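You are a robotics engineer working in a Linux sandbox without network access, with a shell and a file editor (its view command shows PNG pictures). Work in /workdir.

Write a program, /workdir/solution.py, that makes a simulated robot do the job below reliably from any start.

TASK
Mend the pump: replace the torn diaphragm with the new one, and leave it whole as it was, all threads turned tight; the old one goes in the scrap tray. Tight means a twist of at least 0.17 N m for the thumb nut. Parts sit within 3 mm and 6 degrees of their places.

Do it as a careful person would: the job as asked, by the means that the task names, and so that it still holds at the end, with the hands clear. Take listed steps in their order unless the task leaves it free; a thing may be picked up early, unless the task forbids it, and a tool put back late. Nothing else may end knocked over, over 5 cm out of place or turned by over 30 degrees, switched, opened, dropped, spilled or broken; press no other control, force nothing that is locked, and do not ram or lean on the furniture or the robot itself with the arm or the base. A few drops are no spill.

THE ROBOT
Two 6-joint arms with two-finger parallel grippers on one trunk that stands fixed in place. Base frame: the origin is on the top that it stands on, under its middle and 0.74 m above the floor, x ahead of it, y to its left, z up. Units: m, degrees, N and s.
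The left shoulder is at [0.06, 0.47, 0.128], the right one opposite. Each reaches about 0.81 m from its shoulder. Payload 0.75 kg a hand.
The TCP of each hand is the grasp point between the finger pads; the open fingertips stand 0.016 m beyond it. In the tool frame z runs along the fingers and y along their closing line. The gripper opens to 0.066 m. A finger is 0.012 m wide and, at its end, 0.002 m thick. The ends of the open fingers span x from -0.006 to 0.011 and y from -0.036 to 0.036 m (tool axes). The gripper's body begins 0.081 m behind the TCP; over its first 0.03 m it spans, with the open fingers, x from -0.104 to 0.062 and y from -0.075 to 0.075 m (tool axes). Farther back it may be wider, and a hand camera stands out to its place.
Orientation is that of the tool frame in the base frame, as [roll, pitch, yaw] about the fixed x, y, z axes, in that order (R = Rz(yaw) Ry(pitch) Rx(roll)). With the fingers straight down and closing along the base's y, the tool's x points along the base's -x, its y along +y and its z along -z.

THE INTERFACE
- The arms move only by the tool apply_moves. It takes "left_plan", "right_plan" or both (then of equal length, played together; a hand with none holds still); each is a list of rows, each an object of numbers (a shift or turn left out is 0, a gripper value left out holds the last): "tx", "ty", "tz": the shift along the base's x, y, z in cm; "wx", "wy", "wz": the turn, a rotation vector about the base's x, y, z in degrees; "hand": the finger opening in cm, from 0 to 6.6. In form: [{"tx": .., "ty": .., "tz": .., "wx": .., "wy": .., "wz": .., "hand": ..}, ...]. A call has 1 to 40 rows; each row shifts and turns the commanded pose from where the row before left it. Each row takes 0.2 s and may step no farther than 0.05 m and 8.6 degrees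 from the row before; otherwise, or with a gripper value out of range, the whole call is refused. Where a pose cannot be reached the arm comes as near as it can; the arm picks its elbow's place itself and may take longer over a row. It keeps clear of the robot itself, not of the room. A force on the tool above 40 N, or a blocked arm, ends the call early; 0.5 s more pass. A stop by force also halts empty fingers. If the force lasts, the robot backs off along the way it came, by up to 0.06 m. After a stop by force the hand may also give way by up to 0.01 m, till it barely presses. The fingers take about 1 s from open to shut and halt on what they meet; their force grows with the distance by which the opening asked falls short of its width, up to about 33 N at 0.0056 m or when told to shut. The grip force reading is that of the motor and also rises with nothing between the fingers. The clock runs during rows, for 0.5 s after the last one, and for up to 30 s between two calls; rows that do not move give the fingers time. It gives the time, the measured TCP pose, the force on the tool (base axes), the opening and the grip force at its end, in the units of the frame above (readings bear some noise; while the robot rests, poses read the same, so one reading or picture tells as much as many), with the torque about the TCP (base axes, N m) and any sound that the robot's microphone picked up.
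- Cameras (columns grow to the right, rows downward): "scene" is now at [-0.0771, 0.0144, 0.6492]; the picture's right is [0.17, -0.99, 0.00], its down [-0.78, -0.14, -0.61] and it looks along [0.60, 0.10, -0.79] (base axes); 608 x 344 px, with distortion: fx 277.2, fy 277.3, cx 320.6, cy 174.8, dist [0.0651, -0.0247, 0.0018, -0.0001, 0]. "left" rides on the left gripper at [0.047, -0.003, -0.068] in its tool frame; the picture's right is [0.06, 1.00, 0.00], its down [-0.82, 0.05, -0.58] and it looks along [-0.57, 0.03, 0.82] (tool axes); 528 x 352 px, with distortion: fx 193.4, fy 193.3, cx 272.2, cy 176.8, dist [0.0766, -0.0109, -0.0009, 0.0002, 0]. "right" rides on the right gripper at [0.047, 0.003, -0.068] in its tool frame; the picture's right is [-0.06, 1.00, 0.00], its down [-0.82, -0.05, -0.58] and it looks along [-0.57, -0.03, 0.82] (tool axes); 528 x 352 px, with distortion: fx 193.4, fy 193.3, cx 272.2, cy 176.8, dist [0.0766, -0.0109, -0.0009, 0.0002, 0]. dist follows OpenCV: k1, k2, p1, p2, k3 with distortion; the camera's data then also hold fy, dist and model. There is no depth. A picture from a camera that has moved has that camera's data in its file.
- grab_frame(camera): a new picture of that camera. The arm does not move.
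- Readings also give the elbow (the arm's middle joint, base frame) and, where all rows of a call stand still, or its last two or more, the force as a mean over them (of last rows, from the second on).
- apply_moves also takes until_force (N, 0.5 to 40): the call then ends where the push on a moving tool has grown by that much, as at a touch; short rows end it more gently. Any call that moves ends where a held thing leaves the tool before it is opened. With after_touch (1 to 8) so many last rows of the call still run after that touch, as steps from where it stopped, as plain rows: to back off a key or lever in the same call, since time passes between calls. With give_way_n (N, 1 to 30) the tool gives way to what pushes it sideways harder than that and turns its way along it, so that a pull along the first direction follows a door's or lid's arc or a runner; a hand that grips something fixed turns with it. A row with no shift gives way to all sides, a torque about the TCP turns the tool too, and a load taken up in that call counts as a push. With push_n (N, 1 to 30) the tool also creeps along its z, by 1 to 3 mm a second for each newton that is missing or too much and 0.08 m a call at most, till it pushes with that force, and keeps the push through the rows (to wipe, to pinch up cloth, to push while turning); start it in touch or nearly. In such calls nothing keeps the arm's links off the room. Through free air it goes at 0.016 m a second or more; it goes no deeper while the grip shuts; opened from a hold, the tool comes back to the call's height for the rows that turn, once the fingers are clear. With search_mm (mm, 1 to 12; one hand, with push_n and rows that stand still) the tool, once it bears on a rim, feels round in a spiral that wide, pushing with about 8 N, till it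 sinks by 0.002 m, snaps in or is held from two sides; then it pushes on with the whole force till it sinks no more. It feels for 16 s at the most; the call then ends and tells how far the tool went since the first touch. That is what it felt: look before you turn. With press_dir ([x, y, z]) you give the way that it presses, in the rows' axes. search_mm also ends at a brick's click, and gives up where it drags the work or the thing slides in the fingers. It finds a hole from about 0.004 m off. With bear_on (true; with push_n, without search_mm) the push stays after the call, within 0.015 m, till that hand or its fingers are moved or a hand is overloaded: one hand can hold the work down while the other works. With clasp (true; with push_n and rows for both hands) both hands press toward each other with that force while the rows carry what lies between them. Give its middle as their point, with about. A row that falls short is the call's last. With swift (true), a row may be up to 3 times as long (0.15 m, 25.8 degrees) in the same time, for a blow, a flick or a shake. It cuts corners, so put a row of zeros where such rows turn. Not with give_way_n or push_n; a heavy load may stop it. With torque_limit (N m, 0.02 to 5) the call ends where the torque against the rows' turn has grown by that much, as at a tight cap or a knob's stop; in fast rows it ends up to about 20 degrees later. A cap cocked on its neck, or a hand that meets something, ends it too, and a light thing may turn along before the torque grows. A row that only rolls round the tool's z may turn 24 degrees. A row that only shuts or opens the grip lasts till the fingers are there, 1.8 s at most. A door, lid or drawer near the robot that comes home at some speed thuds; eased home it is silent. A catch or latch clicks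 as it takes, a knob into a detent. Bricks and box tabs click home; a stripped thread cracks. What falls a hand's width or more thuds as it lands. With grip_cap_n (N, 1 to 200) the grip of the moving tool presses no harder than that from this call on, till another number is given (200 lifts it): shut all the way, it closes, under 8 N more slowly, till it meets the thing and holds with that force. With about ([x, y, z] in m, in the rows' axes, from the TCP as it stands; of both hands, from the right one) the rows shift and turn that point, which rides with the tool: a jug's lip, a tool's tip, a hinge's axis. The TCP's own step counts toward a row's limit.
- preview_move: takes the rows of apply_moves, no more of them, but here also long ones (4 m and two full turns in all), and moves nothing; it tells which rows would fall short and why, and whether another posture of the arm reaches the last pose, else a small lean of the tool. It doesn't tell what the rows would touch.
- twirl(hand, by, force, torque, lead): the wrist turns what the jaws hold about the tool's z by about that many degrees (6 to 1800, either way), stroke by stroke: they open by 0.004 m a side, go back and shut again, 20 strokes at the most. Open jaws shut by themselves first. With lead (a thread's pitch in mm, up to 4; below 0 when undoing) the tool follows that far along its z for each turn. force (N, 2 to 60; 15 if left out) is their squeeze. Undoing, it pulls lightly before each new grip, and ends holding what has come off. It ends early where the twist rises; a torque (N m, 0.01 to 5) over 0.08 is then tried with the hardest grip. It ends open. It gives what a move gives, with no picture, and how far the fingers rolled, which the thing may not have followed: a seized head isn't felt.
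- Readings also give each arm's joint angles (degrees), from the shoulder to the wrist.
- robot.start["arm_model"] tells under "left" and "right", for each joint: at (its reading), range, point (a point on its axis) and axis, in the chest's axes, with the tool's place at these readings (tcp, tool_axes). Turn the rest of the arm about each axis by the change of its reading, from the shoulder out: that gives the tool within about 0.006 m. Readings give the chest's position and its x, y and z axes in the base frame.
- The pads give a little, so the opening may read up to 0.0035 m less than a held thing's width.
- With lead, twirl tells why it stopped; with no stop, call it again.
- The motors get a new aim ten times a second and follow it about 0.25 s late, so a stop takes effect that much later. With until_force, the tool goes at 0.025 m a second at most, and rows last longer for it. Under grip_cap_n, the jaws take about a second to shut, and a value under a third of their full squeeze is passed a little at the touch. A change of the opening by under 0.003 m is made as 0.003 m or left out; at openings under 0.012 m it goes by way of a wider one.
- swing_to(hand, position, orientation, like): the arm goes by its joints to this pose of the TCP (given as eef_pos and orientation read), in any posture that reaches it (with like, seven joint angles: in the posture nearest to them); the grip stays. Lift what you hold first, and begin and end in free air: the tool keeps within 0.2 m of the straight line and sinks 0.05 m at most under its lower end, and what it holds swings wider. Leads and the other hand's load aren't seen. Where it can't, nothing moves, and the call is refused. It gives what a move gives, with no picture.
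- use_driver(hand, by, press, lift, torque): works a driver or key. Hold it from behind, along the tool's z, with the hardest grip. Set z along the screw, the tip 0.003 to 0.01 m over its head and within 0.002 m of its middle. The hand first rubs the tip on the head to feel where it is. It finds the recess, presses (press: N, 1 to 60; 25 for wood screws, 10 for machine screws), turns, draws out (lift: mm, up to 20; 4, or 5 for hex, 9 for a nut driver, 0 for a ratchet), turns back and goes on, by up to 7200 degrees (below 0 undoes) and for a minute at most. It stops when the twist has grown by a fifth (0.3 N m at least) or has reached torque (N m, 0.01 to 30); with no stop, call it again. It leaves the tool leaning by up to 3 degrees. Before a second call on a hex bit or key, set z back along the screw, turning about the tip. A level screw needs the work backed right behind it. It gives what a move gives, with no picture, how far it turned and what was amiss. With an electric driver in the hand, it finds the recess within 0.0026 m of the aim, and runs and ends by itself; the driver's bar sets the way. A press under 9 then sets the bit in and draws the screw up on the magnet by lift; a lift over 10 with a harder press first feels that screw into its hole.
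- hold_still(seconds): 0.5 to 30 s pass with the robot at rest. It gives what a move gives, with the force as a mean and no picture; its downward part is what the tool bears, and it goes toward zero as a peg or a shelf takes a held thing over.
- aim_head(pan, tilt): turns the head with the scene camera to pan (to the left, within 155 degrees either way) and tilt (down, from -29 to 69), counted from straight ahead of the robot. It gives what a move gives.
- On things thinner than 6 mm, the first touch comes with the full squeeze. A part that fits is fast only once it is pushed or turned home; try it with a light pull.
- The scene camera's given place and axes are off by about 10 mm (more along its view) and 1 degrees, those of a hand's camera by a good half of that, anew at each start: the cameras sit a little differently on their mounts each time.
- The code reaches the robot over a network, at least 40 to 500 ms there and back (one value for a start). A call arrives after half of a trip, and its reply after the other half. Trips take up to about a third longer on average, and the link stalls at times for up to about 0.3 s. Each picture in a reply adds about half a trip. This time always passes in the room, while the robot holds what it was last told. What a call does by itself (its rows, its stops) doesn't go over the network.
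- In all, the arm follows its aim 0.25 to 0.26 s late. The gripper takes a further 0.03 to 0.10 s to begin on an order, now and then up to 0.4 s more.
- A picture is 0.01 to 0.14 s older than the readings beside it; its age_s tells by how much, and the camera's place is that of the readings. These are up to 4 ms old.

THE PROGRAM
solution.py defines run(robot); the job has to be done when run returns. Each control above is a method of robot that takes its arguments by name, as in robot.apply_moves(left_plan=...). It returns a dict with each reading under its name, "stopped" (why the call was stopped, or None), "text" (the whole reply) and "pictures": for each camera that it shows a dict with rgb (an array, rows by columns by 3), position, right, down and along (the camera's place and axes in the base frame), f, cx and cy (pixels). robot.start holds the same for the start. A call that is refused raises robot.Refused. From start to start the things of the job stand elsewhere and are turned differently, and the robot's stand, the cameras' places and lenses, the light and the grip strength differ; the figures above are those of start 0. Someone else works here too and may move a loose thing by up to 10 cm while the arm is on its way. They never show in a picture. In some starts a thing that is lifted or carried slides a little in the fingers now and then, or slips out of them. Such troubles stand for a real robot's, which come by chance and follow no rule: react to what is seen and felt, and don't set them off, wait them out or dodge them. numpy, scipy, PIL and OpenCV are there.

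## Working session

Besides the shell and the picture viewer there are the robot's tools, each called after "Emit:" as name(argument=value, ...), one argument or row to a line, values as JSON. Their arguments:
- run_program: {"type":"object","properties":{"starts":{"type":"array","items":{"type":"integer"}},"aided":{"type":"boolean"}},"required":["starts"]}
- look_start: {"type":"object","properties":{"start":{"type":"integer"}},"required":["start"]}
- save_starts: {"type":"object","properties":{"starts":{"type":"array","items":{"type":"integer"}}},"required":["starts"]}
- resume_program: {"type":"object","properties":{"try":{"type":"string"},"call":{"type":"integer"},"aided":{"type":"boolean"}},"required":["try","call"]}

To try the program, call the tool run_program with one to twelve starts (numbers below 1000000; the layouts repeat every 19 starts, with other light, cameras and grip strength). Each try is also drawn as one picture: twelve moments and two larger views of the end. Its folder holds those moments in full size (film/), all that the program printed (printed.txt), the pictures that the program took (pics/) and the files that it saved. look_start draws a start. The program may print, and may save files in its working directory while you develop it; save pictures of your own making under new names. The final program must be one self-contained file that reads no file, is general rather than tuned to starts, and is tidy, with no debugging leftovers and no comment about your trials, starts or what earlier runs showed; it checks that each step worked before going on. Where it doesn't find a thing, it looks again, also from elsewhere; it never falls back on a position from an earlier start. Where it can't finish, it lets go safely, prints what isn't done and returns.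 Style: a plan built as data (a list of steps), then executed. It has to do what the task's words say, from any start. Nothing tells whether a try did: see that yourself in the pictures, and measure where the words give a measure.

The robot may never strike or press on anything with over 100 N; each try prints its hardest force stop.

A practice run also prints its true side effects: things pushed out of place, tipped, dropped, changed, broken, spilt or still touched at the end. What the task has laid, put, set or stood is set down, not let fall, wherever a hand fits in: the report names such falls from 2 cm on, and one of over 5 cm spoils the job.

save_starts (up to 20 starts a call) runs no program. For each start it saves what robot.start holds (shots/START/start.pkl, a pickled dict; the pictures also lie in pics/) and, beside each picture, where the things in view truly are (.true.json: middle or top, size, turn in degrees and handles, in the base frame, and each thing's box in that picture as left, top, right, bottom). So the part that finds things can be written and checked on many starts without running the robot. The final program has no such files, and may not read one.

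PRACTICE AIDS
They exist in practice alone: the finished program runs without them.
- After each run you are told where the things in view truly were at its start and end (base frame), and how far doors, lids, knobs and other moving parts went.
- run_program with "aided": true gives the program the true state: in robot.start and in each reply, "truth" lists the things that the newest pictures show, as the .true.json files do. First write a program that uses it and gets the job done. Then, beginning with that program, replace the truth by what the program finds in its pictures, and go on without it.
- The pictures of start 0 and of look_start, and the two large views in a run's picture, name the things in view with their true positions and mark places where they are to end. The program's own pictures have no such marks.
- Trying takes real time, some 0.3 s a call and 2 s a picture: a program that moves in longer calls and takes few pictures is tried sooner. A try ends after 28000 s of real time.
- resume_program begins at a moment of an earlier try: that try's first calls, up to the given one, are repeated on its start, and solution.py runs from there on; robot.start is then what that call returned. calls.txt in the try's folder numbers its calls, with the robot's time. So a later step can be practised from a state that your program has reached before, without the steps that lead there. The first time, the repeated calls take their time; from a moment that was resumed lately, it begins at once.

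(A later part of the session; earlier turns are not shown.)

View /workdir/pics/a.png

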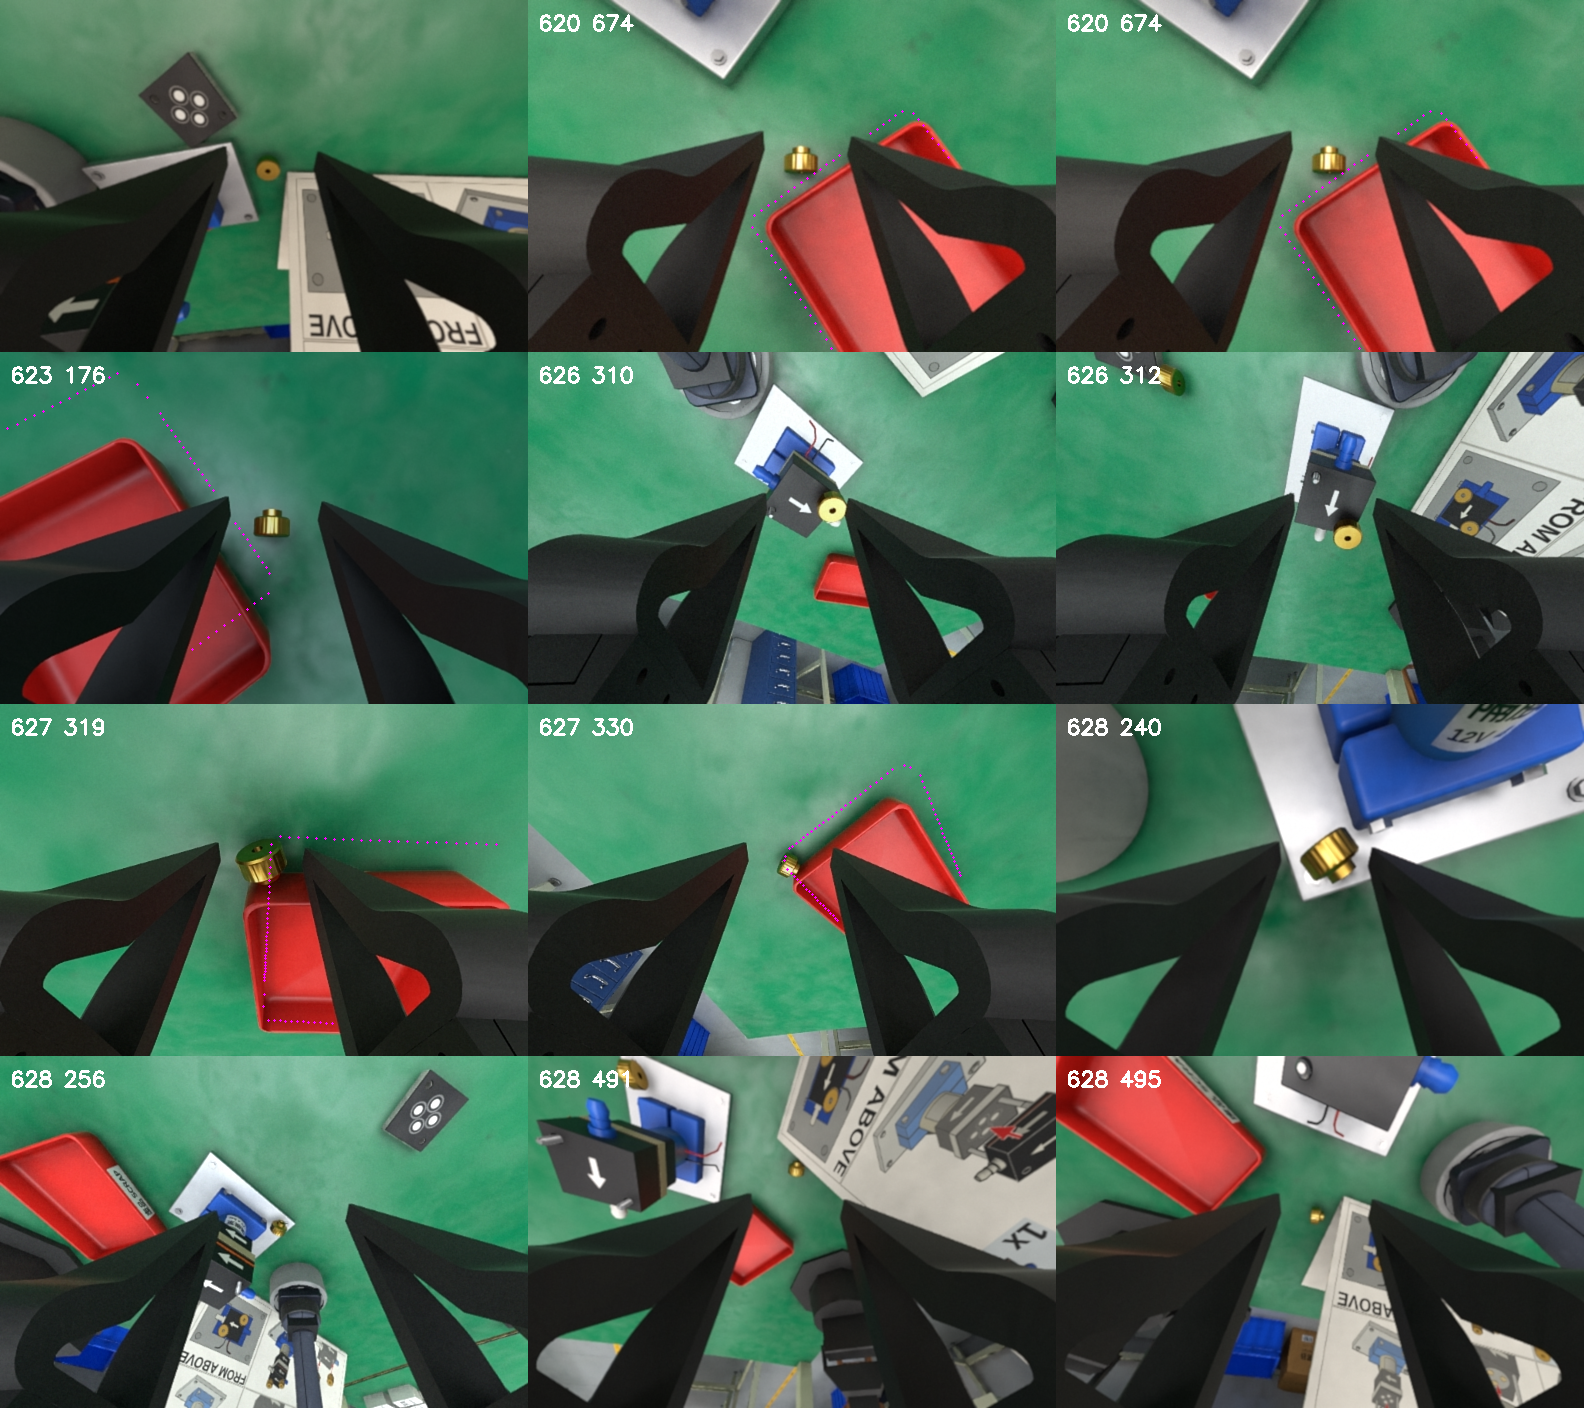

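```bash
cd /workdir; awk '$1>=200 && $1<=282' runs/055_start628/trace.txt | cut -c1-200 | grep -v 'search\|route\|settle' | head -90; echo; awk '$1>=300 && $1<=365' runs/055_start627/trace.txt | cut -c1-200 | grep -v 'search\|route\|settle\|fit#' | head -70
```

```text
 201       lie [131.2  33.9  24. ] y-75.0 l90.0
 201       fit#35 q0.48 [-0.8  2.4  1.1 -4.2 -0.1  0. ]
 201     track first nut None None
 205       lie [132.2  17.4  24. ] y105.0 l90.0
 205       fit#36 q0.60 [ 0.5  1.1  2.1  5.   0.3 -0. ]
 205     track first nut [131.1  19.2  23.9] y-79.0 l90.2 [0.0]
 208       lie [132.8  34.7  24. ] y-75.0 l90.0
 208       fit#37 q0.64 [ 1.7 -1.3 -0.3  5.7 -0.2 -0. ]
 208     track first nut [131.2  34.4  23.4] y-79.3 l90.0 [0.0]
 208     confirm first nut True
 208 > take_up first nut left
 208 > sight left first nut
 210       lie [133.6  34.   24. ] y-75.0 l90.0
 210       fit#38 q0.58 [ 0.3 -3.8  0.   1.2 -3.1  0. ]
 210     track first nut None None
 215       lie [133.1  34.7  24. ] y-105.0 l90.0
 215       fit#39 q0.68 [ 1.1  3.6 -0.4 20.4  0.6 -0. ]
 215     track first nut [128.6  15.9  23.3] y-106.4 l90.6 [0.0]
 219       lie [131.6  32.8  24. ] y-60.0 l90.0
 219       fit#40 q0.62 [ 1.2 -1.8  0.   5.2  2.1  0. ]
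 219     track first nut [129.9  31.7  23.5] y115.9 l91.7 [0.0]
 219     confirm first nut True
 223       fit#41 q0.43 [-2.1 -0.9  1.1  1.5  0.3  0. ]
 223     track first nut None None
 223       lie [141.2  21.   24. ] y150.0 l90.0
 223       fit#42 q0.63 [ 4.  -0.5  0.6  6.6  0.3  0. ]
 223     track first nut [129.4  32.9  21.3] y114.4 l90.1 [0.0]
 233     lower [ 0.5 -1.4  1.3  0.2 -0.1  0.1] F[-2.5  6.4  4.5]
 240       fit#43 q0.46 [-0.9  0.1 -0.1  0.3  0.2 -0. ]
 240     track first nut None None
 240       lie [141.3  20.9  24. ] y150.0 l90.0
 240       fit#44 q0.56 [ -2.2  -2.3  -1.2 -13.4  -1.6  -0.1]
 240     track first nut None None
 240 !! back: the first nut does not lie between the fingers
 240 > recover
 242 > fetch first nut left
 242 > take_up first nut left
 242 > sight left first nut
 246       lie [132.3  33.6  24. ] y-60.0 l90.0
 246       fit#45 q0.57 [-1.1 -3.8 -3.5 -3.7  0.4 -0. ]
 246     track first nut None None
 251       lie [134.6  34.6  24. ] y-105.0 l90.0
 251       fit#46 q0.59 [-0.1 -0.2  0.4 -7.9 -2.7  0. ]
 251     track first nut None None
 251 > sight right first nut
 254       lie [147.5  29.6  24. ] y165.0 l90.0
 254       fit#47 q0.85 [ 0.6 -1.1 -0.2 -2.1  1.3 -0. ]
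 254     track first nut [147.6  27.5  23.7] y-28.4 l91.0 [0.0]
 256       lie [133.9  41.   24. ] y-90.0 l90.0
 256       fit#48 q0.74 [ 0.5  0.2  2.5  1.8  4.4 -0. ]
 256     track first nut [131.8  38.3  23.6] y103.5 l93.3 [0.0]
 256     confirm first nut True
 261       fit#49 q0.49 [-1.4  0.8  5.8 -0.4  0.2 -0.6]
 261     track first nut None None
 261       lie [147.9  26.2  24. ] y150.0 l90.0
 261       fit#50 q0.59 [  0.4  -5.2  -0.7 -25.6  -5.6   0.8]
 261     track first nut None None
 261 !! back: the first nut does not lie as it did
 261 > recover
 262 > fetch first nut left
 262 > take_up first nut left
 262 > sight left first nut
 266       lie [137.6  16.7  24. ] y105.0 l90.0
 266       fit#51 q0.59 [ 0.7 -0.8 -2.5  1.7  2.3 -0. ]
 266     track first nut None None
 270       lie [131.7  17.1  24. ] y90.0 l90.0
 270       fit#52 q0.56 [ 0.6  2.3  2.5  9.9 -0.3  0. ]
 270     track first nut None None
 270 > sight right first nut
 273       lie [147.5  28.9  24. ] y165.0 l90.0
 273       fit#53 q0.71 [ 1.4  1.5 -0.8  9.8 -1.6  0.1]
 273     track first nut [147.6  27.2  23.4] y157.8 l89.1 [0.0]
 275       lie [135.9  39.9  24. ] y-105.0 l90.0
 275       fit#54 q0.71 [ 0.6 -0.1  2.6  0.6  3.6 -0. ]
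 275     track first nut [132.4  37.   23.6] y104.3 l92.6 [0.0]
 275     confirm first nut True
 279       fit#55 q0.48 [ 0.2  3.8  0.8  0.4 -0.2 -0.2]
 279     track first nut None None
 279       lie [146.9  26.2  24. ] y150.0 l90.0
 279       fit#56 q0.56 [ -0.2  -3.8   0.1 -23.8   1.3   0.5]
 279     track first nut None None
 279 !! back: the first nut does not lie as it did
 279 > recover
 280 > fetch first nut left
 280 > take_up first nut left
 280 > sight left first nut

 300       lie [437.2  65.3   4.5] y-105.0 l45.0
 300     track first nut [437.8  67.5   5.2] y-109.5 l41.9 [0.0]
 302       lie [434.9  72.4  12. ] y-90.0 l90.0
 302     track first nut [434.2  72.5   4.8] y-105.6 l43.7 [0.0]
 302     confirm first nut True
 302 > sight right first nut
 302 > sight left first nut
 304       lie [435.7  63.9   4.5] y-90.0 l45.0
 304     track first nut [438.6  64.6   4.3] y-108.3 l46.7 [0.0]
 306       lie [425.5  59.2  12. ] y30.0 l90.0
 306     track first nut [433.8  72.6   5.4] y-106.4 l44.2 [0.0]
 306     confirm first nut True
 309     track first nut None None
 309       lie [435.1  72.3  12. ] y-90.0 l90.0
 309     track first nut [438.2  68.    4.6] y-107.8 l43.2 [0.0]
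 317     lower [ 0.  -0.6  6.6 -0.5 -0.3  0.1] F[ 0.5 -2.4 10.2]
 319     track first nut None None
 319       lie [435.1  72.8  12. ] y-90.0 l90.0
 319     track first nut None None
 319 !! back: the first nut does not lie between the fingers
 319 > recover
 321 > fetch first nut left
 321 > take_up first nut left
 321 > sight left first nut
 324       lie [436.   66.    4.5] y-90.0 l45.0
 324     track first nut [438.   68.4   5. ] y-106.0 l41.1 [0.0]
 326       lie [435.1  72.5  12. ] y-90.0 l90.0
 326     track first nut [433.4  73.5   5.2] y-105.0 l44.6 [0.0]
 326     confirm first nut True
 326 > sight right first nut
 326 > sight left first nut
 328       lie [437.8  66.1   4.5] y-105.0 l45.0
 328     track first nut [438.   66.8   4.2] y-105.8 l44.1 [0.0]
 330       lie [435.1  73.2  12. ] y-90.0 l90.0
 330     track first nut [435.1  71.9   3.4] y-103.3 l45.9 [0.0]
 330     confirm first nut True
 334     track first nut None None
 334       lie [435.7  67.8   4.5] y-90.0 l45.0
 334     track first nut None None
 334 !! back: the first nut does not lie as it did
 334 > recover
 335 > fetch first nut left
 335 > take_up first nut left
 335 > sight left first nut
 337       lie [437.9  65.2   4.5] y-105.0 l45.0
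 337     track first nut [438.4  64.3   3.4] y-103.4 l48.8 [0.0]
 339       lie [434.7  72.9  12. ] y-90.0 l90.0
 339     track first nut [433.1  73.3   4.2] y-106.0 l45.6 [0.0]
 339     confirm first nut True
 339 > sight right first nut
 339 > sight left first nut
 341       lie [437.4  65.9   4.5] y-105.0 l45.0
 341     track first nut [437.8  66.6   4. ] y-104.7 l44.7 [0.0]
 343       lie [434.9  72.2  12. ] y-90.0 l90.0
 343     track first nut [433.3  72.9   5. ] y-104.4 l43.9 [0.0]
 343     confirm first nut True
 346     track first nut None None
 346       lie [436.2  67.2   4.5] y-90.0 l45.0
 346     track first nut [435.1  68.5   4.7] y-86.9 l46.7 [0.0]
 357     lower [-1.4  0.8  0.   0.2  0.2 -0. ] F[ 1.9 -2.2  1.6]
 361     track first nut None None
 361       lie [435.8  63.6   4.5] y-90.0 l45.0
 361     track first nut None None
 361 !! back: the first nut does not lie between the fingers
 361 > recover
 363 > fetch first nut left
 363 > take_up first nut left
 363 > sight left first nut
```

```bash
cd /workdir && ls && cat build.sh && wc -l src/*.py && cat dev/ed.py && cat dev/off.py
```

```text
__pycache__
build.sh
dev
mont.py
pics
runs
shots
solution.py
src
src_047
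src_048
src_050
src_051
src_054
src_v1
start0
#!/bin/bash
# build.sh [final]  -> solution.py
cd /workdir; cat src/[a-h]_*.py > dev/pump.py
if [ "$1" = final ]; then cp dev/pump.py solution.py; else cat dev/pump.py dev/tail.py $1 > solution.py; fi
python -m py_compile solution.py
   124 src/a_geometry.py
   133 src/b_search.py
   169 src/c_edges.py
   209 src/d_parts.py
   380 src/e_arm.py
   118 src/f_room.py
   830 src/g_job.py
    52 src/h_plan.py
  2015 total
def sub(f,a,b,n=1):
    import glob; f=glob.glob('/workdir/src/%s_*.py'%f)[0] if len(f)==1 else f
    s=open(f).read(); assert s.count(a)==n,(f,a,s.count(a)); open(f,'w').write(s.replace(a,b))
# offline access to a run's pictures with the present code
import os,pickle,numpy as np,cv2; os.environ['REPLAY']='1'
exec(compile(open('/workdir/dev/pump.py').read()+open('/workdir/dev/tail.py').read(),'sol','exec'))
class Run:
    def __init__(s,run):
        d=f'/workdir/runs/{run}/'; s.start,s.L=pickle.load(open(d+'rec.pkl','rb')); s.snaps,s.free=pickle.load(open(d+'snaps.pkl','rb')); s.Refused=KeyError
        s.job=Job(s); s.job.free=s.free; s.looks=sorted(n for k,n in s.snaps if k=='look')
    def grab_frame(s,camera): return s.L[s.n-1][2]
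    def at(s,n):
        s.n=n; _restore(s.job,s.snaps['look',n]); arm=s.job.arms[s.L[n-1][1]['camera']=='right']; return arm,arm.look()
    def truth(s,name): return [t for t in s.L[s.n-1][2].get('truth') or [] if name in t['name']]
def draw(view,shape,pose,covers=(),z=4,img=None,col=(255,0,255)):
    img=cv2.resize(view.picture['rgb'][...,::-1],None,fx=z,fy=z,interpolation=cv2.INTER_CUBIC) if img is None else img
    for p in visible_edges(view,shape,pose,covers)[1]: cv2.circle(img,tuple(np.rint((p+.5)*z-.5).astype(int).tolist()),1,col,-1)
    return img
def crop(img,c,r,z=4):
    x,y=np.rint(np.array(c)*z).astype(int); return cv2.getRectSubPix(img,(2*r*z,2*r*z),(float(x),float(y)))
def grid(ims,cols,name):
    ims=ims+[ims[0]*0]*(-len(ims)%cols); cv2.imwrite('/workdir/pics/'+name,np.vstack([np.hstack(ims[i:i+cols]) for i in range(0,len(ims),cols)]))
def flush():
    _print('\n'.join(_OUT)); _OUT.clear()
print=_print
```

```bash
cd /workdir && cat src/a_*.py src/b_*.py
```

```text
"""Mend the pump: nuts off, head off, torn diaphragm to the tray, new one on, head on, nuts tight.

Things are found by colour patterns and measured by fitting edge models to the hand's pictures.
The same pictures calibrate each arm, so that a part can be put over the studs within a millimetre.
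"""
from collections import namedtuple
from copy import copy
from functools import cached_property
from itertools import groupby, islice, product

import cv2
import numpy as np
from scipy.sparse.csgraph import dijkstra
from scipy.spatial.transform import Rotation

AXES = np.eye(3)
UP = AXES[2]
DOWNWARD = np.diag([-1.0, 1, -1, 1])


class Setback(Exception):
    """A step did not work this time."""


class NoWay(Setback):
    """An arm cannot get to a pose without touching something."""


# ---------------------------------------------------------------- geometry

def frame(place=(0, 0, 0), axes=AXES):
    pose = np.eye(4)
    pose[:3, 3], pose[:3, :3] = place, axes
    return pose


def turn(vector):
    return cv2.Rodrigues(np.asarray(vector, float))[0]


def upright(place, yaw=0.0):
    return frame(place, turn(UP * np.radians(yaw)))


def pitched(angle):
    return frame(axes=turn(AXES[1] * np.radians(angle)))


def rotvec(axes):
    return Rotation.from_matrix(axes).as_rotvec()


def inv(pose):
    return frame(-pose[:3, :3].T @ pose[:3, 3], pose[:3, :3].T)


def twist(step):
    return frame(step[:3], turn(step[3:6]))


def untwist(pose):
    return np.r_[pose[:3, 3], rotvec(pose[:3, :3])]


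def carry(pose, points):
    return points @ pose[:3, :3].T + pose[:3, 3]


def shifted(pose, by):
    return frame(pose[:3, 3] + by, pose[:3, :3])


def apart(a, b):
    """Shift and turn from pose b to pose a, in the base's axes."""
    return np.r_[a[:3, 3] - b[:3, 3], rotvec(a[:3, :3] @ b[:3, :3].T)]


def distance(a, b):
    """One figure for how far two poses are apart: the shift, with the turn counted at an arm of 3 cm."""
    return np.linalg.norm(apart(a, b) * np.repeat([1, 0.03], 3))


def between(a, b, share):
    step = apart(b, a) * share
    return frame(a[:3, 3] + step[:3], turn(step[3:]) @ a[:3, :3])


def yaw_of(pose):
    return np.degrees(np.arctan2(pose[1, 0], pose[0, 0]))


def lean_of(pose):
    return np.degrees(np.arccos(np.clip(pose[2, 2], -1, 1)))


def wrap(angle, period=360):
    return (angle + period / 2) % period - period / 2


def span(a, b):
    """Level distance between two poses."""
    return np.linalg.norm(a[:2, 3] - b[:2, 3])


def fingers_down(place, yaw):
    """Tool pose with the fingers straight down and the camera looking along yaw."""
    return upright(place, yaw) @ DOWNWARD


def ramp(value, low, high):
    return np.clip((value - low) / (high - low), 0, 1)


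def circle(radius, count, at=(0, 0)):
    angles = np.arange(count) * 2 * np.pi / count
    return np.c_[np.cos(angles), np.sin(angles)] * radius + at


def border(half_x, half_y, count):
    shares = (np.arange(count) + 0.5) / count * 2 - 1
    return np.array([point for u in shares for s in (-1, 1)
                     for point in ((u * half_x, s * half_y), (s * half_x, u * half_y))])


# ---------------------------------------------------------------- pictures and colour search

class View:
    """A picture with its lens, its camera's place and a mask of what hides the scene."""

    def __init__(self, picture, place=None):
        self.picture = picture
        self.height, self.width = picture["rgb"].shape[:2]
        self.image = cv2.GaussianBlur(picture["rgb"].astype(np.float32), (0, 0), 0.6)
        self.mask = np.zeros((self.height, self.width), np.uint8)
        if place is None:
            axes = np.array([picture[k] for k in ("right", "down", "along")], float).T
            place = frame(picture["position"], Rotation.from_matrix(axes).as_matrix())
        self.place = place

    def project(self, points):
        """Pixels of points given in the camera's frame."""
        lens = self.picture
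        depth = np.maximum(points[..., 2], 1e-3)
        x, y = np.clip(points[..., 0] / depth, -1.9, 1.9), np.clip(points[..., 1] / depth, -1.5, 1.5)
        k1, k2, p1, p2, k3 = map(float, lens["dist"])
        r2 = x * x + y * y
        gain = 1 + r2 * (k1 + r2 * (k2 + r2 * k3))
        return np.stack([lens["f"] * (x * gain + 2 * p1 * x * y + p2 * (r2 + 2 * x * x)) + lens["cx"],
                         lens["fy"] * (y * gain + p1 * (r2 + 2 * y * y) + 2 * p2 * x * y) + lens["cy"]], -1)

    def hide(self, shape, pose):
        """Mask a shape that stands at a pose in the camera's frame."""
        for centre, half, rounding in shape.solids():
            corners = centre + (half + rounding + 0.002) * np.array(list(product((-1, 1), repeat=3)))
            cv2.fillConvexPoly(self.mask, cv2.convexHull(self.project(carry(pose, corners)).astype(np.int32)), 1)

    def without(self, shape, pose):
        """The same view with a shape masked that stands at a pose in the base's frame."""
        view = copy(self)
        view.mask = self.mask.copy()
        view.hide(shape, inv(self.place) @ pose)
        return view

    def pixels(self, points):
        return self.project(carry(inv(self.place), points)).astype(np.float32)

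    @cached_property
    def colours(self):
        """How much each pixel looks like each colour; 'shade' is log brightness against the bench."""
        logs = np.log(self.image + 8)
        red, blue, shade = logs[..., 0] - logs[..., 1], logs[..., 2] - logs[..., 1], logs.mean(2)
        green = ramp(-red, 0.1, 0.24) * ramp(-blue, -0.02, 0.08) * ramp(shade, 3.5, 3.9)
        bench = green > 0.9
        shade = shade - (np.median(shade[bench]) if bench.mean() > 0.02 else 4.7)
        yellow = (np.median(blue[bench]) if bench.mean() > 0.02 else -0.2) - blue
        grey = ramp(np.abs(red + 0.03), 0.24, 0.14) * ramp(np.abs(blue), 0.24, 0.14)
        bright = (1 - green) * ramp(shade, 0.3, 0.6)
        brass = (ramp(red - blue, 0.1, 0.4) * ramp(-blue, 0.08, 0.3) * ramp(red, -0.15, -0.03)
                 * ramp(red, 0.8, 0.55) * ramp(shade, -1.0, -0.5))
        glare = ramp(self.image[..., :2].min(2), 215, 245) * ramp(-blue, 0, 0.02)
        maps = dict(green=green, shade=shade,
                    white=grey * ramp(shade, 0.1, 0.6),
                    dark=(1 - green) * ramp(shade, 0.15, -0.25),
                    pale=(1 - green) * ramp(shade, -0.3, 0.2) * ramp(red, 0.4, 0.25) * ramp(blue, 0.3, 0.15),
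                    red=ramp(red, 0.25, 0.5) * ramp(blue, -0.45, -0.25),
                    blue=ramp(blue, 0.15, 0.4),
                    metal=np.maximum(brass, bright),
                    yellow=np.max([ramp(yellow, 0.12, 0.35), bright * ramp(red - blue, 0.05, 0.15), glare], 0))
        maps["ground"] = np.maximum(green, maps["red"])
        return {name: layer.astype(np.float32) for name, layer in maps.items()}


def top_view(views, colour, points):
    """The mean of a colour at a grid of points over the views that show them, and how many do."""
    total, count = 0, 0
    for view in views:
        pixels = view.pixels(points)
        shown = cv2.remap((view.mask == 0).astype(np.float32), pixels, None, cv2.INTER_NEAREST)
        total = total + shown * cv2.remap(view.colours[colour], pixels, None, cv2.INTER_LINEAR,
                                          borderMode=cv2.BORDER_REPLICATE)
        count = count + shown
    return total / np.maximum(count, 1), count


def level_grid(centre, cells, step, height):
    axis = np.arange(-cells, cells + 1) * step
    x, y = np.meshgrid(axis + centre[0], axis + centre[1])
    return np.stack([x, y, np.full_like(x, height)], -1).astype(np.float32)


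# A cue holds where a colour's mean at some points, less its mean at others, rises from low to high.
Cue = namedtuple("Cue", "colour more less low high")


def at(height, *groups):
    points = np.vstack(groups)
    return np.c_[points, np.full(len(points), height)]


def search(views, cues, centre, radius, step, yaws, base=0.0, count=3):
    """The best (score, pose) pairs of an upright thing whose foot is at the height base."""
    inner = int(radius / step)
    margin = 1 + int(max(np.hypot(*points[:, :2].T).max() for cue in cues
                         for points in (cue.more, cue.less) if points is not None) / step + 0.5)
    size, layers = 2 * inner + 1, {}

    def mean(colour, points, yaw):
        """Over the points that show; where under half of them do, it fades to zero."""
        if points is None:
            return 0
        total = np.zeros((2, size, size), np.float32)
        offsets = np.rint(carry(upright((0, 0, 0), yaw), points)[:, :2] / step).astype(int) + margin
        for (i, j), height in zip(offsets, points[:, 2]):
            if (colour, height) not in layers:
                layer, shown = top_view(views, colour, level_grid(centre, inner + margin, step, base + height))
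                layers[colour, height] = np.array([layer, shown > 0], np.float32)
            total += layers[colour, height][:, j:j + size, i:i + size]
        return total[0] / np.maximum(total[1], len(points) / 2)

    best, best_yaw = np.zeros((size, size), np.float32), np.zeros((size, size))
    for yaw in yaws:
        score = 1
        for cue in cues:
            value = mean(cue.colour, cue.more, yaw) - mean(cue.colour, cue.less, yaw)
            score = score * (0.01 + ramp(value, cue.low, cue.high))
        score = cv2.GaussianBlur(score, (0, 0), 0.6)
        best_yaw[score > best] = yaw
        best = np.maximum(best, score)
    found = []
    for _ in range(count):
        j, i = np.unravel_index(best.argmax(), best.shape)
        place = (centre[0] + (i - inner) * step, centre[1] + (j - inner) * step, base)
        found.append((float(best[j, i]) ** (1 / len(cues)), upright(place, best_yaw[j, i])))
        cv2.circle(best, (int(i), int(j)), margin, 0, -1)
    return found
```

```bash
cd /workdir && cat src/c_*.py src/d_*.py
```

```text
# ---------------------------------------------------------------- edge models

class Shape:
    """Boxes, cylinders and flat marks, with the points on their edges that a camera may see."""

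    def __init__(self, *members):
        self.boxes, self.cylinders, self.flanks, self.edges = [], [], [], np.zeros((0, 14))
        for shape, offset in members:
            self.boxes += [(centre + offset, half) for centre, half in shape.boxes]
            self.cylinders += [(centre + offset, *rest) for centre, *rest in shape.cylinders]
            self.flanks += [(centre + offset, *rest) for centre, *rest in shape.flanks]
            self.edges = np.vstack([self.edges, shape.edges + np.r_[offset, np.zeros(11)]])

    def add_edge(self, points, along, face_a, face_b, rounding=0.0, crease=True):
        columns = [np.broadcast_to(c, (len(points), np.shape(c)[-1]))
                   for c in (points, along, face_a, face_b, [rounding, crease])]
        self.edges = np.vstack([self.edges, np.hstack(columns)])
        return self

    def box(self, half_x, half_y, foot, top, counts, rounding=0.0, edges="tbv", creases="tbv"):
        """Edges are t(op), b(ottom) and v(ertical); those without a crease show only in outline."""
        centre, half = UP * (foot + top) / 2, np.array([half_x, half_y, (top - foot) / 2])
        self.boxes.append((centre, half))
        for a, side_b, side_c in product(range(3), (-1, 1), (-1, 1)):
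            face_b, face_c = side_b * AXES[(a + 1) % 3], side_c * AXES[(a + 2) % 3]
            sort = "v" if a == 2 else "t" if (face_b + face_c)[2] > 0 else "b"
            if sort in edges:
                shares = np.linspace(-1, 1, counts[a] + 2)[1:-1, None]
                points = centre + (face_b + face_c) * (half - rounding) + shares * AXES[a] * half
                self.add_edge(points, AXES[a], face_b, face_c, rounding, sort in creases)
        return self

    def ring(self, centre, radius, count, face=UP, rim=False):
        outward = at(0, circle(1, count))
        return self.add_edge(centre + radius * outward, np.cross(UP, outward), face, outward if rim else face)

    def cylinder(self, centre, radius, half, axis=2, flank=0):
        centre = np.array(centre, float)
        self.cylinders.append((centre, radius, half, axis))
        if flank:
            self.flanks.append((centre, radius, half, flank))
        return self

    def line(self, a, b, count, face=UP):
        along = np.subtract(b, a)
        return self.add_edge(np.linspace(a, b, count + 2)[1:-1], along / np.linalg.norm(along), face, face)

    def solids(self):
        """Centre, half size and rounding of boxes that enclose the shape."""
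        return [(centre, half, 0.0) for centre, half in self.boxes] + [
            (centre, np.where(AXES[axis], max(half - 0.4 * radius, 0), 0), radius)
            for centre, radius, half, axis in self.cylinders]

    def outline(self, eye):
        """Points and directions of the edges that face the eye."""
        points, along, face_a, face_b, rounding, crease = np.split(self.edges, [3, 6, 9, 12, 13], 1)
        sight = eye - points
        grazing = 0.2 * np.linalg.norm(sight, axis=1) * (face_a == face_b).all(1)
        sees_a, sees_b = (sight * face_a).sum(1) > grazing, (sight * face_b).sum(1) > grazing
        outward = np.cross(along, sight)
        outward *= np.sign((outward * (face_a + face_b)).sum(1))[:, None]
        outward /= np.linalg.norm(outward, axis=1)[:, None] + 1e-12
        both = sees_a & sees_b
        shown = (sees_a ^ sees_b) | (both & (crease[:, 0] > 0))
        points = [(points + rounding * np.where(both[:, None], (face_a + face_b) * 0.707, outward))[shown]]
        along = [along[shown]]
        for centre, radius, half, count in self.flanks:
            toward = (eye - centre) * (1 - UP)
            near = radius / (np.linalg.norm(toward) + 1e-9)
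            for side in (-1, 1) if near < 0.66 else ():
                touch = near * (near * toward + side * np.sqrt(1 - near ** 2) * np.cross(UP, toward))
                points.append(centre + touch + np.linspace(-half, half, count + 2)[1:-1, None] * UP)
                along.append(np.tile(UP, (count, 1)))
        return np.vstack(points), np.vstack(along)

    def hides(self, eye, points, grow=-0.0004):
        """Which of the points lie in or behind this shape, seen from the eye."""
        ray = points - eye
        ray = np.where(np.abs(ray) < 1e-9, 1e-9, ray)
        end, hidden = 1 - 0.0012 / np.linalg.norm(ray, axis=1), np.zeros(len(points), bool)
        for centre, half in self.boxes:
            a, b = (centre - half - grow - eye) / ray, (centre + half + grow - eye) / ray
            enter, leave = np.minimum(a, b).max(1), np.maximum(a, b).min(1)
            hidden |= (enter < leave) & (enter < end) & (leave > 0)
        for centre, radius, half, axis in self.cylinders:
            flat, offset = 1 - AXES[axis], eye - centre
            square, mixed = ray ** 2 @ flat, ray @ (offset * flat)
            root = np.sqrt(np.maximum(mixed ** 2 - square * (offset ** 2 @ flat - (radius + grow) ** 2), 0))
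            a, b = (-half - grow - offset[axis]) / ray[:, axis], (half + grow - offset[axis]) / ray[:, axis]
            enter = np.maximum((-mixed - root) / square, np.minimum(a, b))
            leave = np.minimum((-mixed + root) / square, np.maximum(a, b))
            hidden |= (enter < leave) & (enter < end) & (leave > 0)
        return hidden


def visible_edges(view, shape, pose, covers):
    """Points, pixels and pixel normals of the edges of a shape at a pose in the camera's frame."""
    eye = inv(pose)[:3, 3]
    points, along = shape.outline(eye)
    seen = carry(pose, points)
    pixels = view.project(seen)
    tangent = view.project(carry(pose, points + 1e-4 * along)) - pixels
    length = np.linalg.norm(tangent, axis=1)
    keep = (seen[:, 2] > 0.015) & (pixels > 3).all(1) & (pixels < (view.width - 4, view.height - 4)).all(1)
    keep &= (length * seen[:, 2] > 0.25e-4 * view.picture["f"]) & ~shape.hides(eye, points)
    for cover, cover_pose in covers:
        keep &= ~cover.hides(inv(cover_pose)[:3, 3], carry(inv(cover_pose), seen), 0.0005)
    keep[keep] = view.mask[tuple(np.rint(pixels[keep]).astype(int).T[::-1])] == 0
    return points[keep], pixels[keep], tangent[keep, ::-1] * (1, -1) / length[keep, None]


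def nearest_edges(image, pixels, normals, reach):
    """Along each normal, the offset and strength of the likeliest edge in the picture."""
    steps = np.arange(-reach - 1.5, reach + 1.51, 0.5)
    lines = pixels[:, None] + steps[:, None] * normals[:, None]
    profile = sum(cv2.remap(image, (lines + k * normals[:, None, ::-1] * (1, -1)).astype(np.float32), None,
                            cv2.INTER_CUBIC, borderMode=cv2.BORDER_REPLICATE) for k in (-1, 0, 1)) / 3
    slope = np.linalg.norm(profile[:, 2:] - profile[:, :-2], axis=2)
    left, middle, right, steps = slope[:, :-2], slope[:, 1:-1], slope[:, 2:], steps[2:-2]
    score = ((middle >= left) & (middle > right)) * np.sqrt(middle) * np.exp(-0.5 * (steps / (0.8 * reach)) ** 2)
    pick = np.arange(len(pixels)), score.argmax(1)
    curve = np.minimum(left[pick] - 2 * middle[pick] + right[pick], -1e-6)
    offsets = steps[pick[1]] + 0.5 * np.clip(0.5 * (left[pick] - right[pick]) / curve, -1, 1)
    return offsets, middle[pick] * (score[pick] > 0)


def slopes(function, size):
    """Jacobian at zero."""
    value = function(np.zeros(size))
    return np.stack([(function(step) - value) * 1e5 for step in np.eye(size) * 1e-5], -1)


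Fit = namedtuple("Fit", "quality pose information")


def fit_edges(view, shape, pose, guess, spread, reaches, covers):
    """Move a shape from a pose on to the picture's edges, held by a guess with its covariance."""
    hold = np.linalg.inv(spread)
    for reach in reaches:
        points, pixels, normals = visible_edges(view, shape, pose, covers)
        if len(points) < 20:
            return Fit(0.0, pose, None)
        offsets, strengths = nearest_edges(view.image, pixels, normals, reach)
        moves = slopes(lambda step: (view.project(carry(pose @ twist(step), points)) * normals).sum(1), 6)
        step, strayed = np.zeros(6), untwist(inv(guess) @ pose)
        for scale in (0.9, 0.5, 0.3, 0.3):
            misses = (offsets - moves @ step) / max(scale * reach, 0.4)
            weighted = moves.T * ramp(strengths, 2, 12) / (1 + misses ** 2) ** 2
            step = np.linalg.solve(weighted @ moves + hold, weighted @ offsets - hold @ strayed)
        pose = pose @ twist(step)
    return Fit(np.mean((np.abs(offsets - moves @ step) < 0.8) & (strengths > 4)), pose, weighted @ moves)


def measure(view, shape, guess, spread, covers=(), pinned=None, tries=16, reach=8, enough=0.9):
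    """The best fit from several starts; pinned points are known to show near where the guess has them."""
    scatter = spread
    if pinned is not None:
        moves = slopes(lambda step: view.project(carry(guess @ twist(step), pinned)).ravel(), 6)
        scatter = np.linalg.inv(np.linalg.inv(spread) + moves.T @ moves / 2.0 ** 2)
    chance, best = np.random.default_rng(0), Fit(0.0, guess, None)
    for attempt in range(tries):
        start = guess @ twist(np.linalg.cholesky(scatter) @ chance.normal(size=6) * (attempt > 1))
        reaches = [r for r in (24, 16, 11, 8, 6, 4, 3, 2, 1.5, 1.5) if r <= (reach if attempt % 2 else reach / 2)]
        best = max(best, fit_edges(view, shape, start, guess, spread, reaches, covers), key=lambda fit: fit.quality)
        if attempt and best.quality > enough - 0.02 * min(attempt, 8):
            break
    return best


# ---------------------------------------------------------------- the things
# Each thing's frame has its origin under its middle. The pump's x runs along the arrow on its head.

STUD, STUD_TIP = 0.0185, 0.149
DIAPHRAGM_SEAT, HEAD_SEAT = UP * 0.098, UP * 0.110
NUT_SEATS = [np.array([side * STUD, side * STUD, 0.138]) for side in (-1, 1)]
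THREAD_LENGTH, THREAD_TURNS, NUT_TOP = 0.005, 6.25, 0.017
DISCS = circle(0.0107, 4)


def stand_shape():
    shape = Shape().box(0.0745, 0.0545, 0, 0.012, (30, 22, 2), 0.001, edges="tb")
    shape.box(0.04, 0.0295, 0.012, 0.036, (16, 12, 4), 0.002, creases="b")
    shape.cylinder((0, 0, 0.055), 0.017, 0.019, flank=8)
    shape.box(0.024, 0.024, 0.074, 0.098, (12, 12, 5), 0.0015, creases="")
    for x, y, _ in NUT_SEATS:
        shape.cylinder((x, y, 0.123), 0.0025, 0.025, flank=12)
    return shape


def diaphragm_shape():
    shape = Shape().box(0.027, 0.027, 0.0107, 0.012, (14, 14, 1), edges="tb", creases="b")
    shape.box(0.027, 0.027, 0, 0.0107, (10, 10, 2), edges="bv", creases="")
    for centre in at(0.012, DISCS):
        shape.ring(centre, 0.004, 12)
    return shape


def head_shape():
    shape = Shape().box(0.027, 0.027, 0, 0.028, (14, 14, 7), creases="t")
    for side in (-1, 1):
        shape.cylinder((side * 0.038, 0, 0.014), 0.006, 0.011, axis=0)
        shape.ring((side * STUD, side * STUD, 0.028), 0.0033, 12).ring((side * STUD, side * STUD, 0), 0.0033, 12, -UP)
        arrow = at(0.028, [(-0.0122, 0), (-0.0122, 0.002), (0.0025, 0.002), (0.0025, 0.0057), (0.0128, 0)])
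        for a, b, count in zip(arrow, arrow[1:], (1, 6, 1, 4)):
            shape.line(a * (1, side, 1), b * (1, side, 1), count)
    return shape


def nut_shape():
    shape = Shape().cylinder((0, 0, 0.0109), 0.012, 0.0051, flank=4)
    shape.cylinder((0, 0, 0.003), 0.0064, 0.003, flank=2).ring(UP * 0, 0.0064, 14, -UP, True)
    shape.ring(UP * 0.0058, 0.012, 32, -UP, True).ring(UP * NUT_TOP, 0.0112, 32, UP, True)
    return shape.ring(UP * NUT_TOP, 0.00265, 12).ring(UP * 0, 0.003, 12, -UP)


def tray_shape():
    end, side = (Shape().box(*half, 0, 0.03, (0, 0, 0), edges="") for half in ((0.002, 0.06), (0.075, 0.002)))
    return Shape(*((wall, s * offset) for wall, offset in ((end, AXES[0] * 0.073), (side, AXES[1] * 0.058))
                   for s in (-1, 1)))


def arrow_cues(top):
    shaft = at(top, [(-0.009, 0), (-0.004, 0), (0.001, 0), (0.005, 0), (0.008, 0)])
    return [Cue("shade", shaft, at(top, border(0.012, 0.011, 3)[::2]), 0.1, 0.9),
            Cue("shade", at(top, [(0.004, 0.003), (0.004, -0.003)]),
                at(top, [(-0.007, 0.004), (-0.007, -0.004)]), -0.5, 0.6)]


def square_cues(top, colour="dark"):
    inside = at(top, border(0.023, 0.023, 4))
    return [Cue("ground", at(top, border(0.034, 0.034, 4)), inside, 0.2, 0.9), Cue(colour, inside, None, -0.3, 0.8)]


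def head_underside_cues():
    port = at(0.014, [(0.035, 0), (0.04, 0), (0.045, 0)])
    return square_cues(0) + [Cue("dark", at(0, border(0.008, 0.002, 2)), None, 0.3, 1),
                             Cue("blue", port * (-1, 1, 1), None, -0.3, 0.7), Cue("white", port, None, -0.4, 0.5)]


def diaphragm_underside_cues():
    return square_cues(0, "pale") + [Cue("pale", at(0, border(0.011, 0.011, 3)), None, 0.2, 1)]


def disc_cues():
    plain = at(0.012, border(0.02, 0.02, 2), circle(0.015, 8)[1::2])
    return [Cue("shade", at(0.012, [disc]), plain, 0.1, 0.6) for disc in DISCS]


def on_leaflet(across, heights):
    return np.array([(x, -0.0965 + 0.137 * z / 0.265, z) for x in across for z in heights])


def leaflet_cues():
    across, upward = np.linspace(-0.19, 0.19, 9), (0.04, 0.09, 0.14, 0.19, 0.24)
    return [Cue("white", on_leaflet(across, upward), None, 0.05, 0.7),
            Cue("green", at(0, np.c_[across, np.full(9, -0.112)]), on_leaflet(across, [0.012]), -0.2, 1),
            Cue("green", at(0, border(0.228, 0.115, 6)), at(0, border(0.195, 0.082, 6)), 0, 0.7),
            Cue("white", on_leaflet(across, [0.252]), on_leaflet(across, [0.285]), -0.3, 0.8)] + [
        Cue("white", on_leaflet([s * 0.198], upward), on_leaflet([s * 0.225], upward), -0.4, 0.9) for s in (-1, 1)]


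def sample(view, pose, points):
    """Log colours of the picture at points of a thing whose pose is in the camera's frame."""
    pixels = view.project(carry(pose, points))[None].astype(np.float32)
    return np.log(cv2.remap(view.image, pixels, None, cv2.INTER_LINEAR, borderMode=cv2.BORDER_REPLICATE)[0] + 8)


def arrow_shown(view, pose):
    """How clearly the head's arrow points along x."""
    wings = at(0.028, [(0.0038, 0.0033), (0.0038, -0.0033), (-0.011, 0.0012), (-0.011, -0.0012)])
    return sample(view, pose, wings).mean()


def holes_shown(view, pose):
    """How clearly the diaphragm's holes lie on the diagonal of the studs."""
    total = 0
    for x, y, _ in NUT_SEATS:
        around = np.median(sample(view, pose, at(0.012, circle(0.0052, 12, (x, y)))), axis=0)
        inside = sample(view, pose, at(0.012, circle(0.001, 4, (x, y)), circle(0.0024, 12, (x, y))))
        total += np.linalg.norm(inside - around, axis=1).mean()
    return total


def bore_shown(view, pose):
    """How clearly the nut's bore shows in whichever end faces the camera."""
    eye = inv(pose)[:3, 3]
    height = NUT_TOP * (eye[2] > 0)
    if abs(eye[2] - height) < 0.25 * np.linalg.norm(eye):
        return 0
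    around = np.median(sample(view, pose, at(height, circle(0.0045, 12))).mean(1))
    return ramp(around - sample(view, pose, at(height, circle(0.0012, 6))).mean(), 0.1, 0.9)


def nut_cues():
    return [Cue("yellow", at(0.012, circle(0.007, 8)), at(0.012, circle(0.02, 12)), 0.1, 0.9),
            Cue("metal", at(NUT_TOP, circle(0.006, 8)), at(NUT_TOP, circle(0.018, 12)), -0.1, 0.5)]


# yaws: tried by the search; alike: turns that only `mark` tells apart; same: turns that change nothing;
# grasps: the hand's yaws on it; tilts: the ways in which it can lie, tipped after one of its spins;
# middle: the height in it that the pads take; depth: how far that is beyond the TCP.
Kind = namedtuple("Kind", "shape cues underside yaws alike mark same grasps tilts spins width opening middle depth")
ANY_YAW, SQUARE = range(0, 360, 30), range(0, 360, 90)
NUT = Kind(nut_shape(), nut_cues(), None, [0], [0], bore_shown,
           ANY_YAW, ANY_YAW, [0, 45, 90, 180], [0, 180], 0.023, 0.042, 0.011, 0.009)
DIAPHRAGM = Kind(diaphragm_shape(), disc_cues() + square_cues(0.012), diaphragm_underside_cues(), range(0, 90, 10),
                 [0, 90], holes_shown, [0, 180], SQUARE, [0, 90, 180], SQUARE, 0.054, 0.066, 0.006, 0.013)
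HEAD = Kind(head_shape(), arrow_cues(0.028) + square_cues(0.028), head_underside_cues(), range(0, 360, 10),
            [0, 180], arrow_shown, [0], SQUARE, [0, 90, 180], [90, 270], 0.054, 0.066, 0.014, 0.013)
STAND, TRAY, TRAY_FLOOR = stand_shape(), tray_shape(), 0.004
TRAY_OUTLINE = Shape().box(0.075, 0.06, 0, 0.03, (30, 24, 2), creases="")
PUMP_CUES = arrow_cues(0.138) + [
    Cue("metal", at(0.1545, circle(0.008, 8, seat[:2])), at(0.138, circle(0.004, 4, seat[:2] * (1, -1))), 0, 0.9)
    for seat in NUT_SEATS] + [
    Cue("white", at(0.012, border(0.066, 0.046, 4)), None, 0, 0.8),
    Cue("green", at(0.012, border(0.088, 0.068, 4)), None, 0.1, 0.9),
    Cue("blue", at(0.036, border(0.033, 0.023, 4)), None, 0, 0.5)]
TRAY_CUES = [Cue("red", at(0.03, border(0.07, 0.055, 5)), None, 0.1, 1),
             Cue("red", at(0.03, border(0.072, 0.057, 8)), at(0.03, border(0.079, 0.064, 8)), 0, 1)]


def facing(kind, view, pose):
    """Of the turns that leave a thing's outline the same, the one that its marks speak for."""
    return max((upright(UP * 0, yaw) for yaw in kind.alike), key=lambda turned: kind.mark(view, pose @ turned))


def heights(kind, pose):
    return carry(pose, kind.shape.edges[:, :3])[:, 2]


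def lying(kind, place, yaw=0.0, tilt=0.0, spin=0.0):
    """The pose of a thing that is tipped toward a yaw and touches the ground, with its middle over a place."""
    tipped = pitched(tilt) @ upright(-UP * kind.middle, spin)
    return upright(place, yaw) @ shifted(tipped, -UP * heights(kind, tipped).min())


def search_tipped(view, kind, centre, radius, base=0.0, faces=(1, -1)):
    """Yields (score, pose) of likely finds of a flat part in any lie, by its top (1) or its underside (-1)."""
    sight = view.place[:3, 3] - (*centre, base)
    lies = product((25, 90, 155), kind.spins) if kind is HEAD else product((25, 45, 65, 90, 115, 135, 155), [0])
    for (tilt, spin), face in product([(0, 0), (180, 0), *lies], faces):
        lie = lying(kind, UP * 0, 0, tilt, spin)
        yaws = [yaw for yaw in range(0, 360, 10)
                if face * (upright(UP * 0, yaw) @ lie)[:3, 2] @ sight > 0.15 * np.linalg.norm(sight)]
        cues = [Cue(colour, *(p if p is None else np.rint(carry(lie, p) * 1000) / 1000 for p in (more, less)), *ends)
                for colour, more, less, *ends in (kind.cues if face > 0 else kind.underside)]
        if yaws:
            yield from ((score, pose @ lie) for score, pose in search([view], cues, centre, radius, 0.002, yaws, base))


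def nut_lies(view, place):
    """A pose near a place for each way that a nut can lie, and a view's votes for them, by silhouette and bore."""
    lies = [lying(NUT, place, yaw, tilt) for tilt in NUT.tilts for yaw in (range(0, 360, 15) if tilt % 180 else [0])]
    step, eye, areas, poses = 0.0008, view.place[:3, 3], [], []
    wide, narrow = (level_grid(place[:2], cells, step, place[2] + NUT.middle) for cells in (42, 28))
    yellow, shown = top_view([view], "yellow", wide)
    beyond = eye + 1.5 * (narrow.reshape(-1, 3) - eye)
    for lie in lies:
        figure = NUT.shape.hides(carry(inv(lie), eye), carry(inv(lie), beyond), 0).reshape(narrow.shape[:2])
        match = cv2.matchTemplate(shown * (2 * yellow - 1), figure.astype(np.float32), cv2.TM_CCORR)
        _, area, _, cell = cv2.minMaxLoc(match)
        areas.append(area * step ** 2)
        poses.append(shifted(lie, np.r_[np.subtract(cell, 14) * step, 0]))
    marks = [0.2 * bore_shown(view, inv(view.place) @ pose) + 0.05 * (lean_of(pose) < 1) for pose in poses]
    return poses, (np.array(areas) / max(*areas, 300e-6) + marks) * shown[24:-24, 24:-24].mean() ** 4


class Thing:
    """A part of the pump: on a seat there, in a hand, loose at a pose, or astray since it was at that pose."""

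    def __init__(self, name, kind, home):
        self.name, self.kind, self.home = name, kind, home
        self.last_view, self.tried = None, []
        self.place(seat=home)

    def place(self, pose=None, seat=None, laid=False, astray=False):
        """Note where it has got to. What is laid is known to stand upright on level ground."""
        self.pose, self.seat, self.laid, self.astray, self.votes = pose, seat, laid, astray, 0
```

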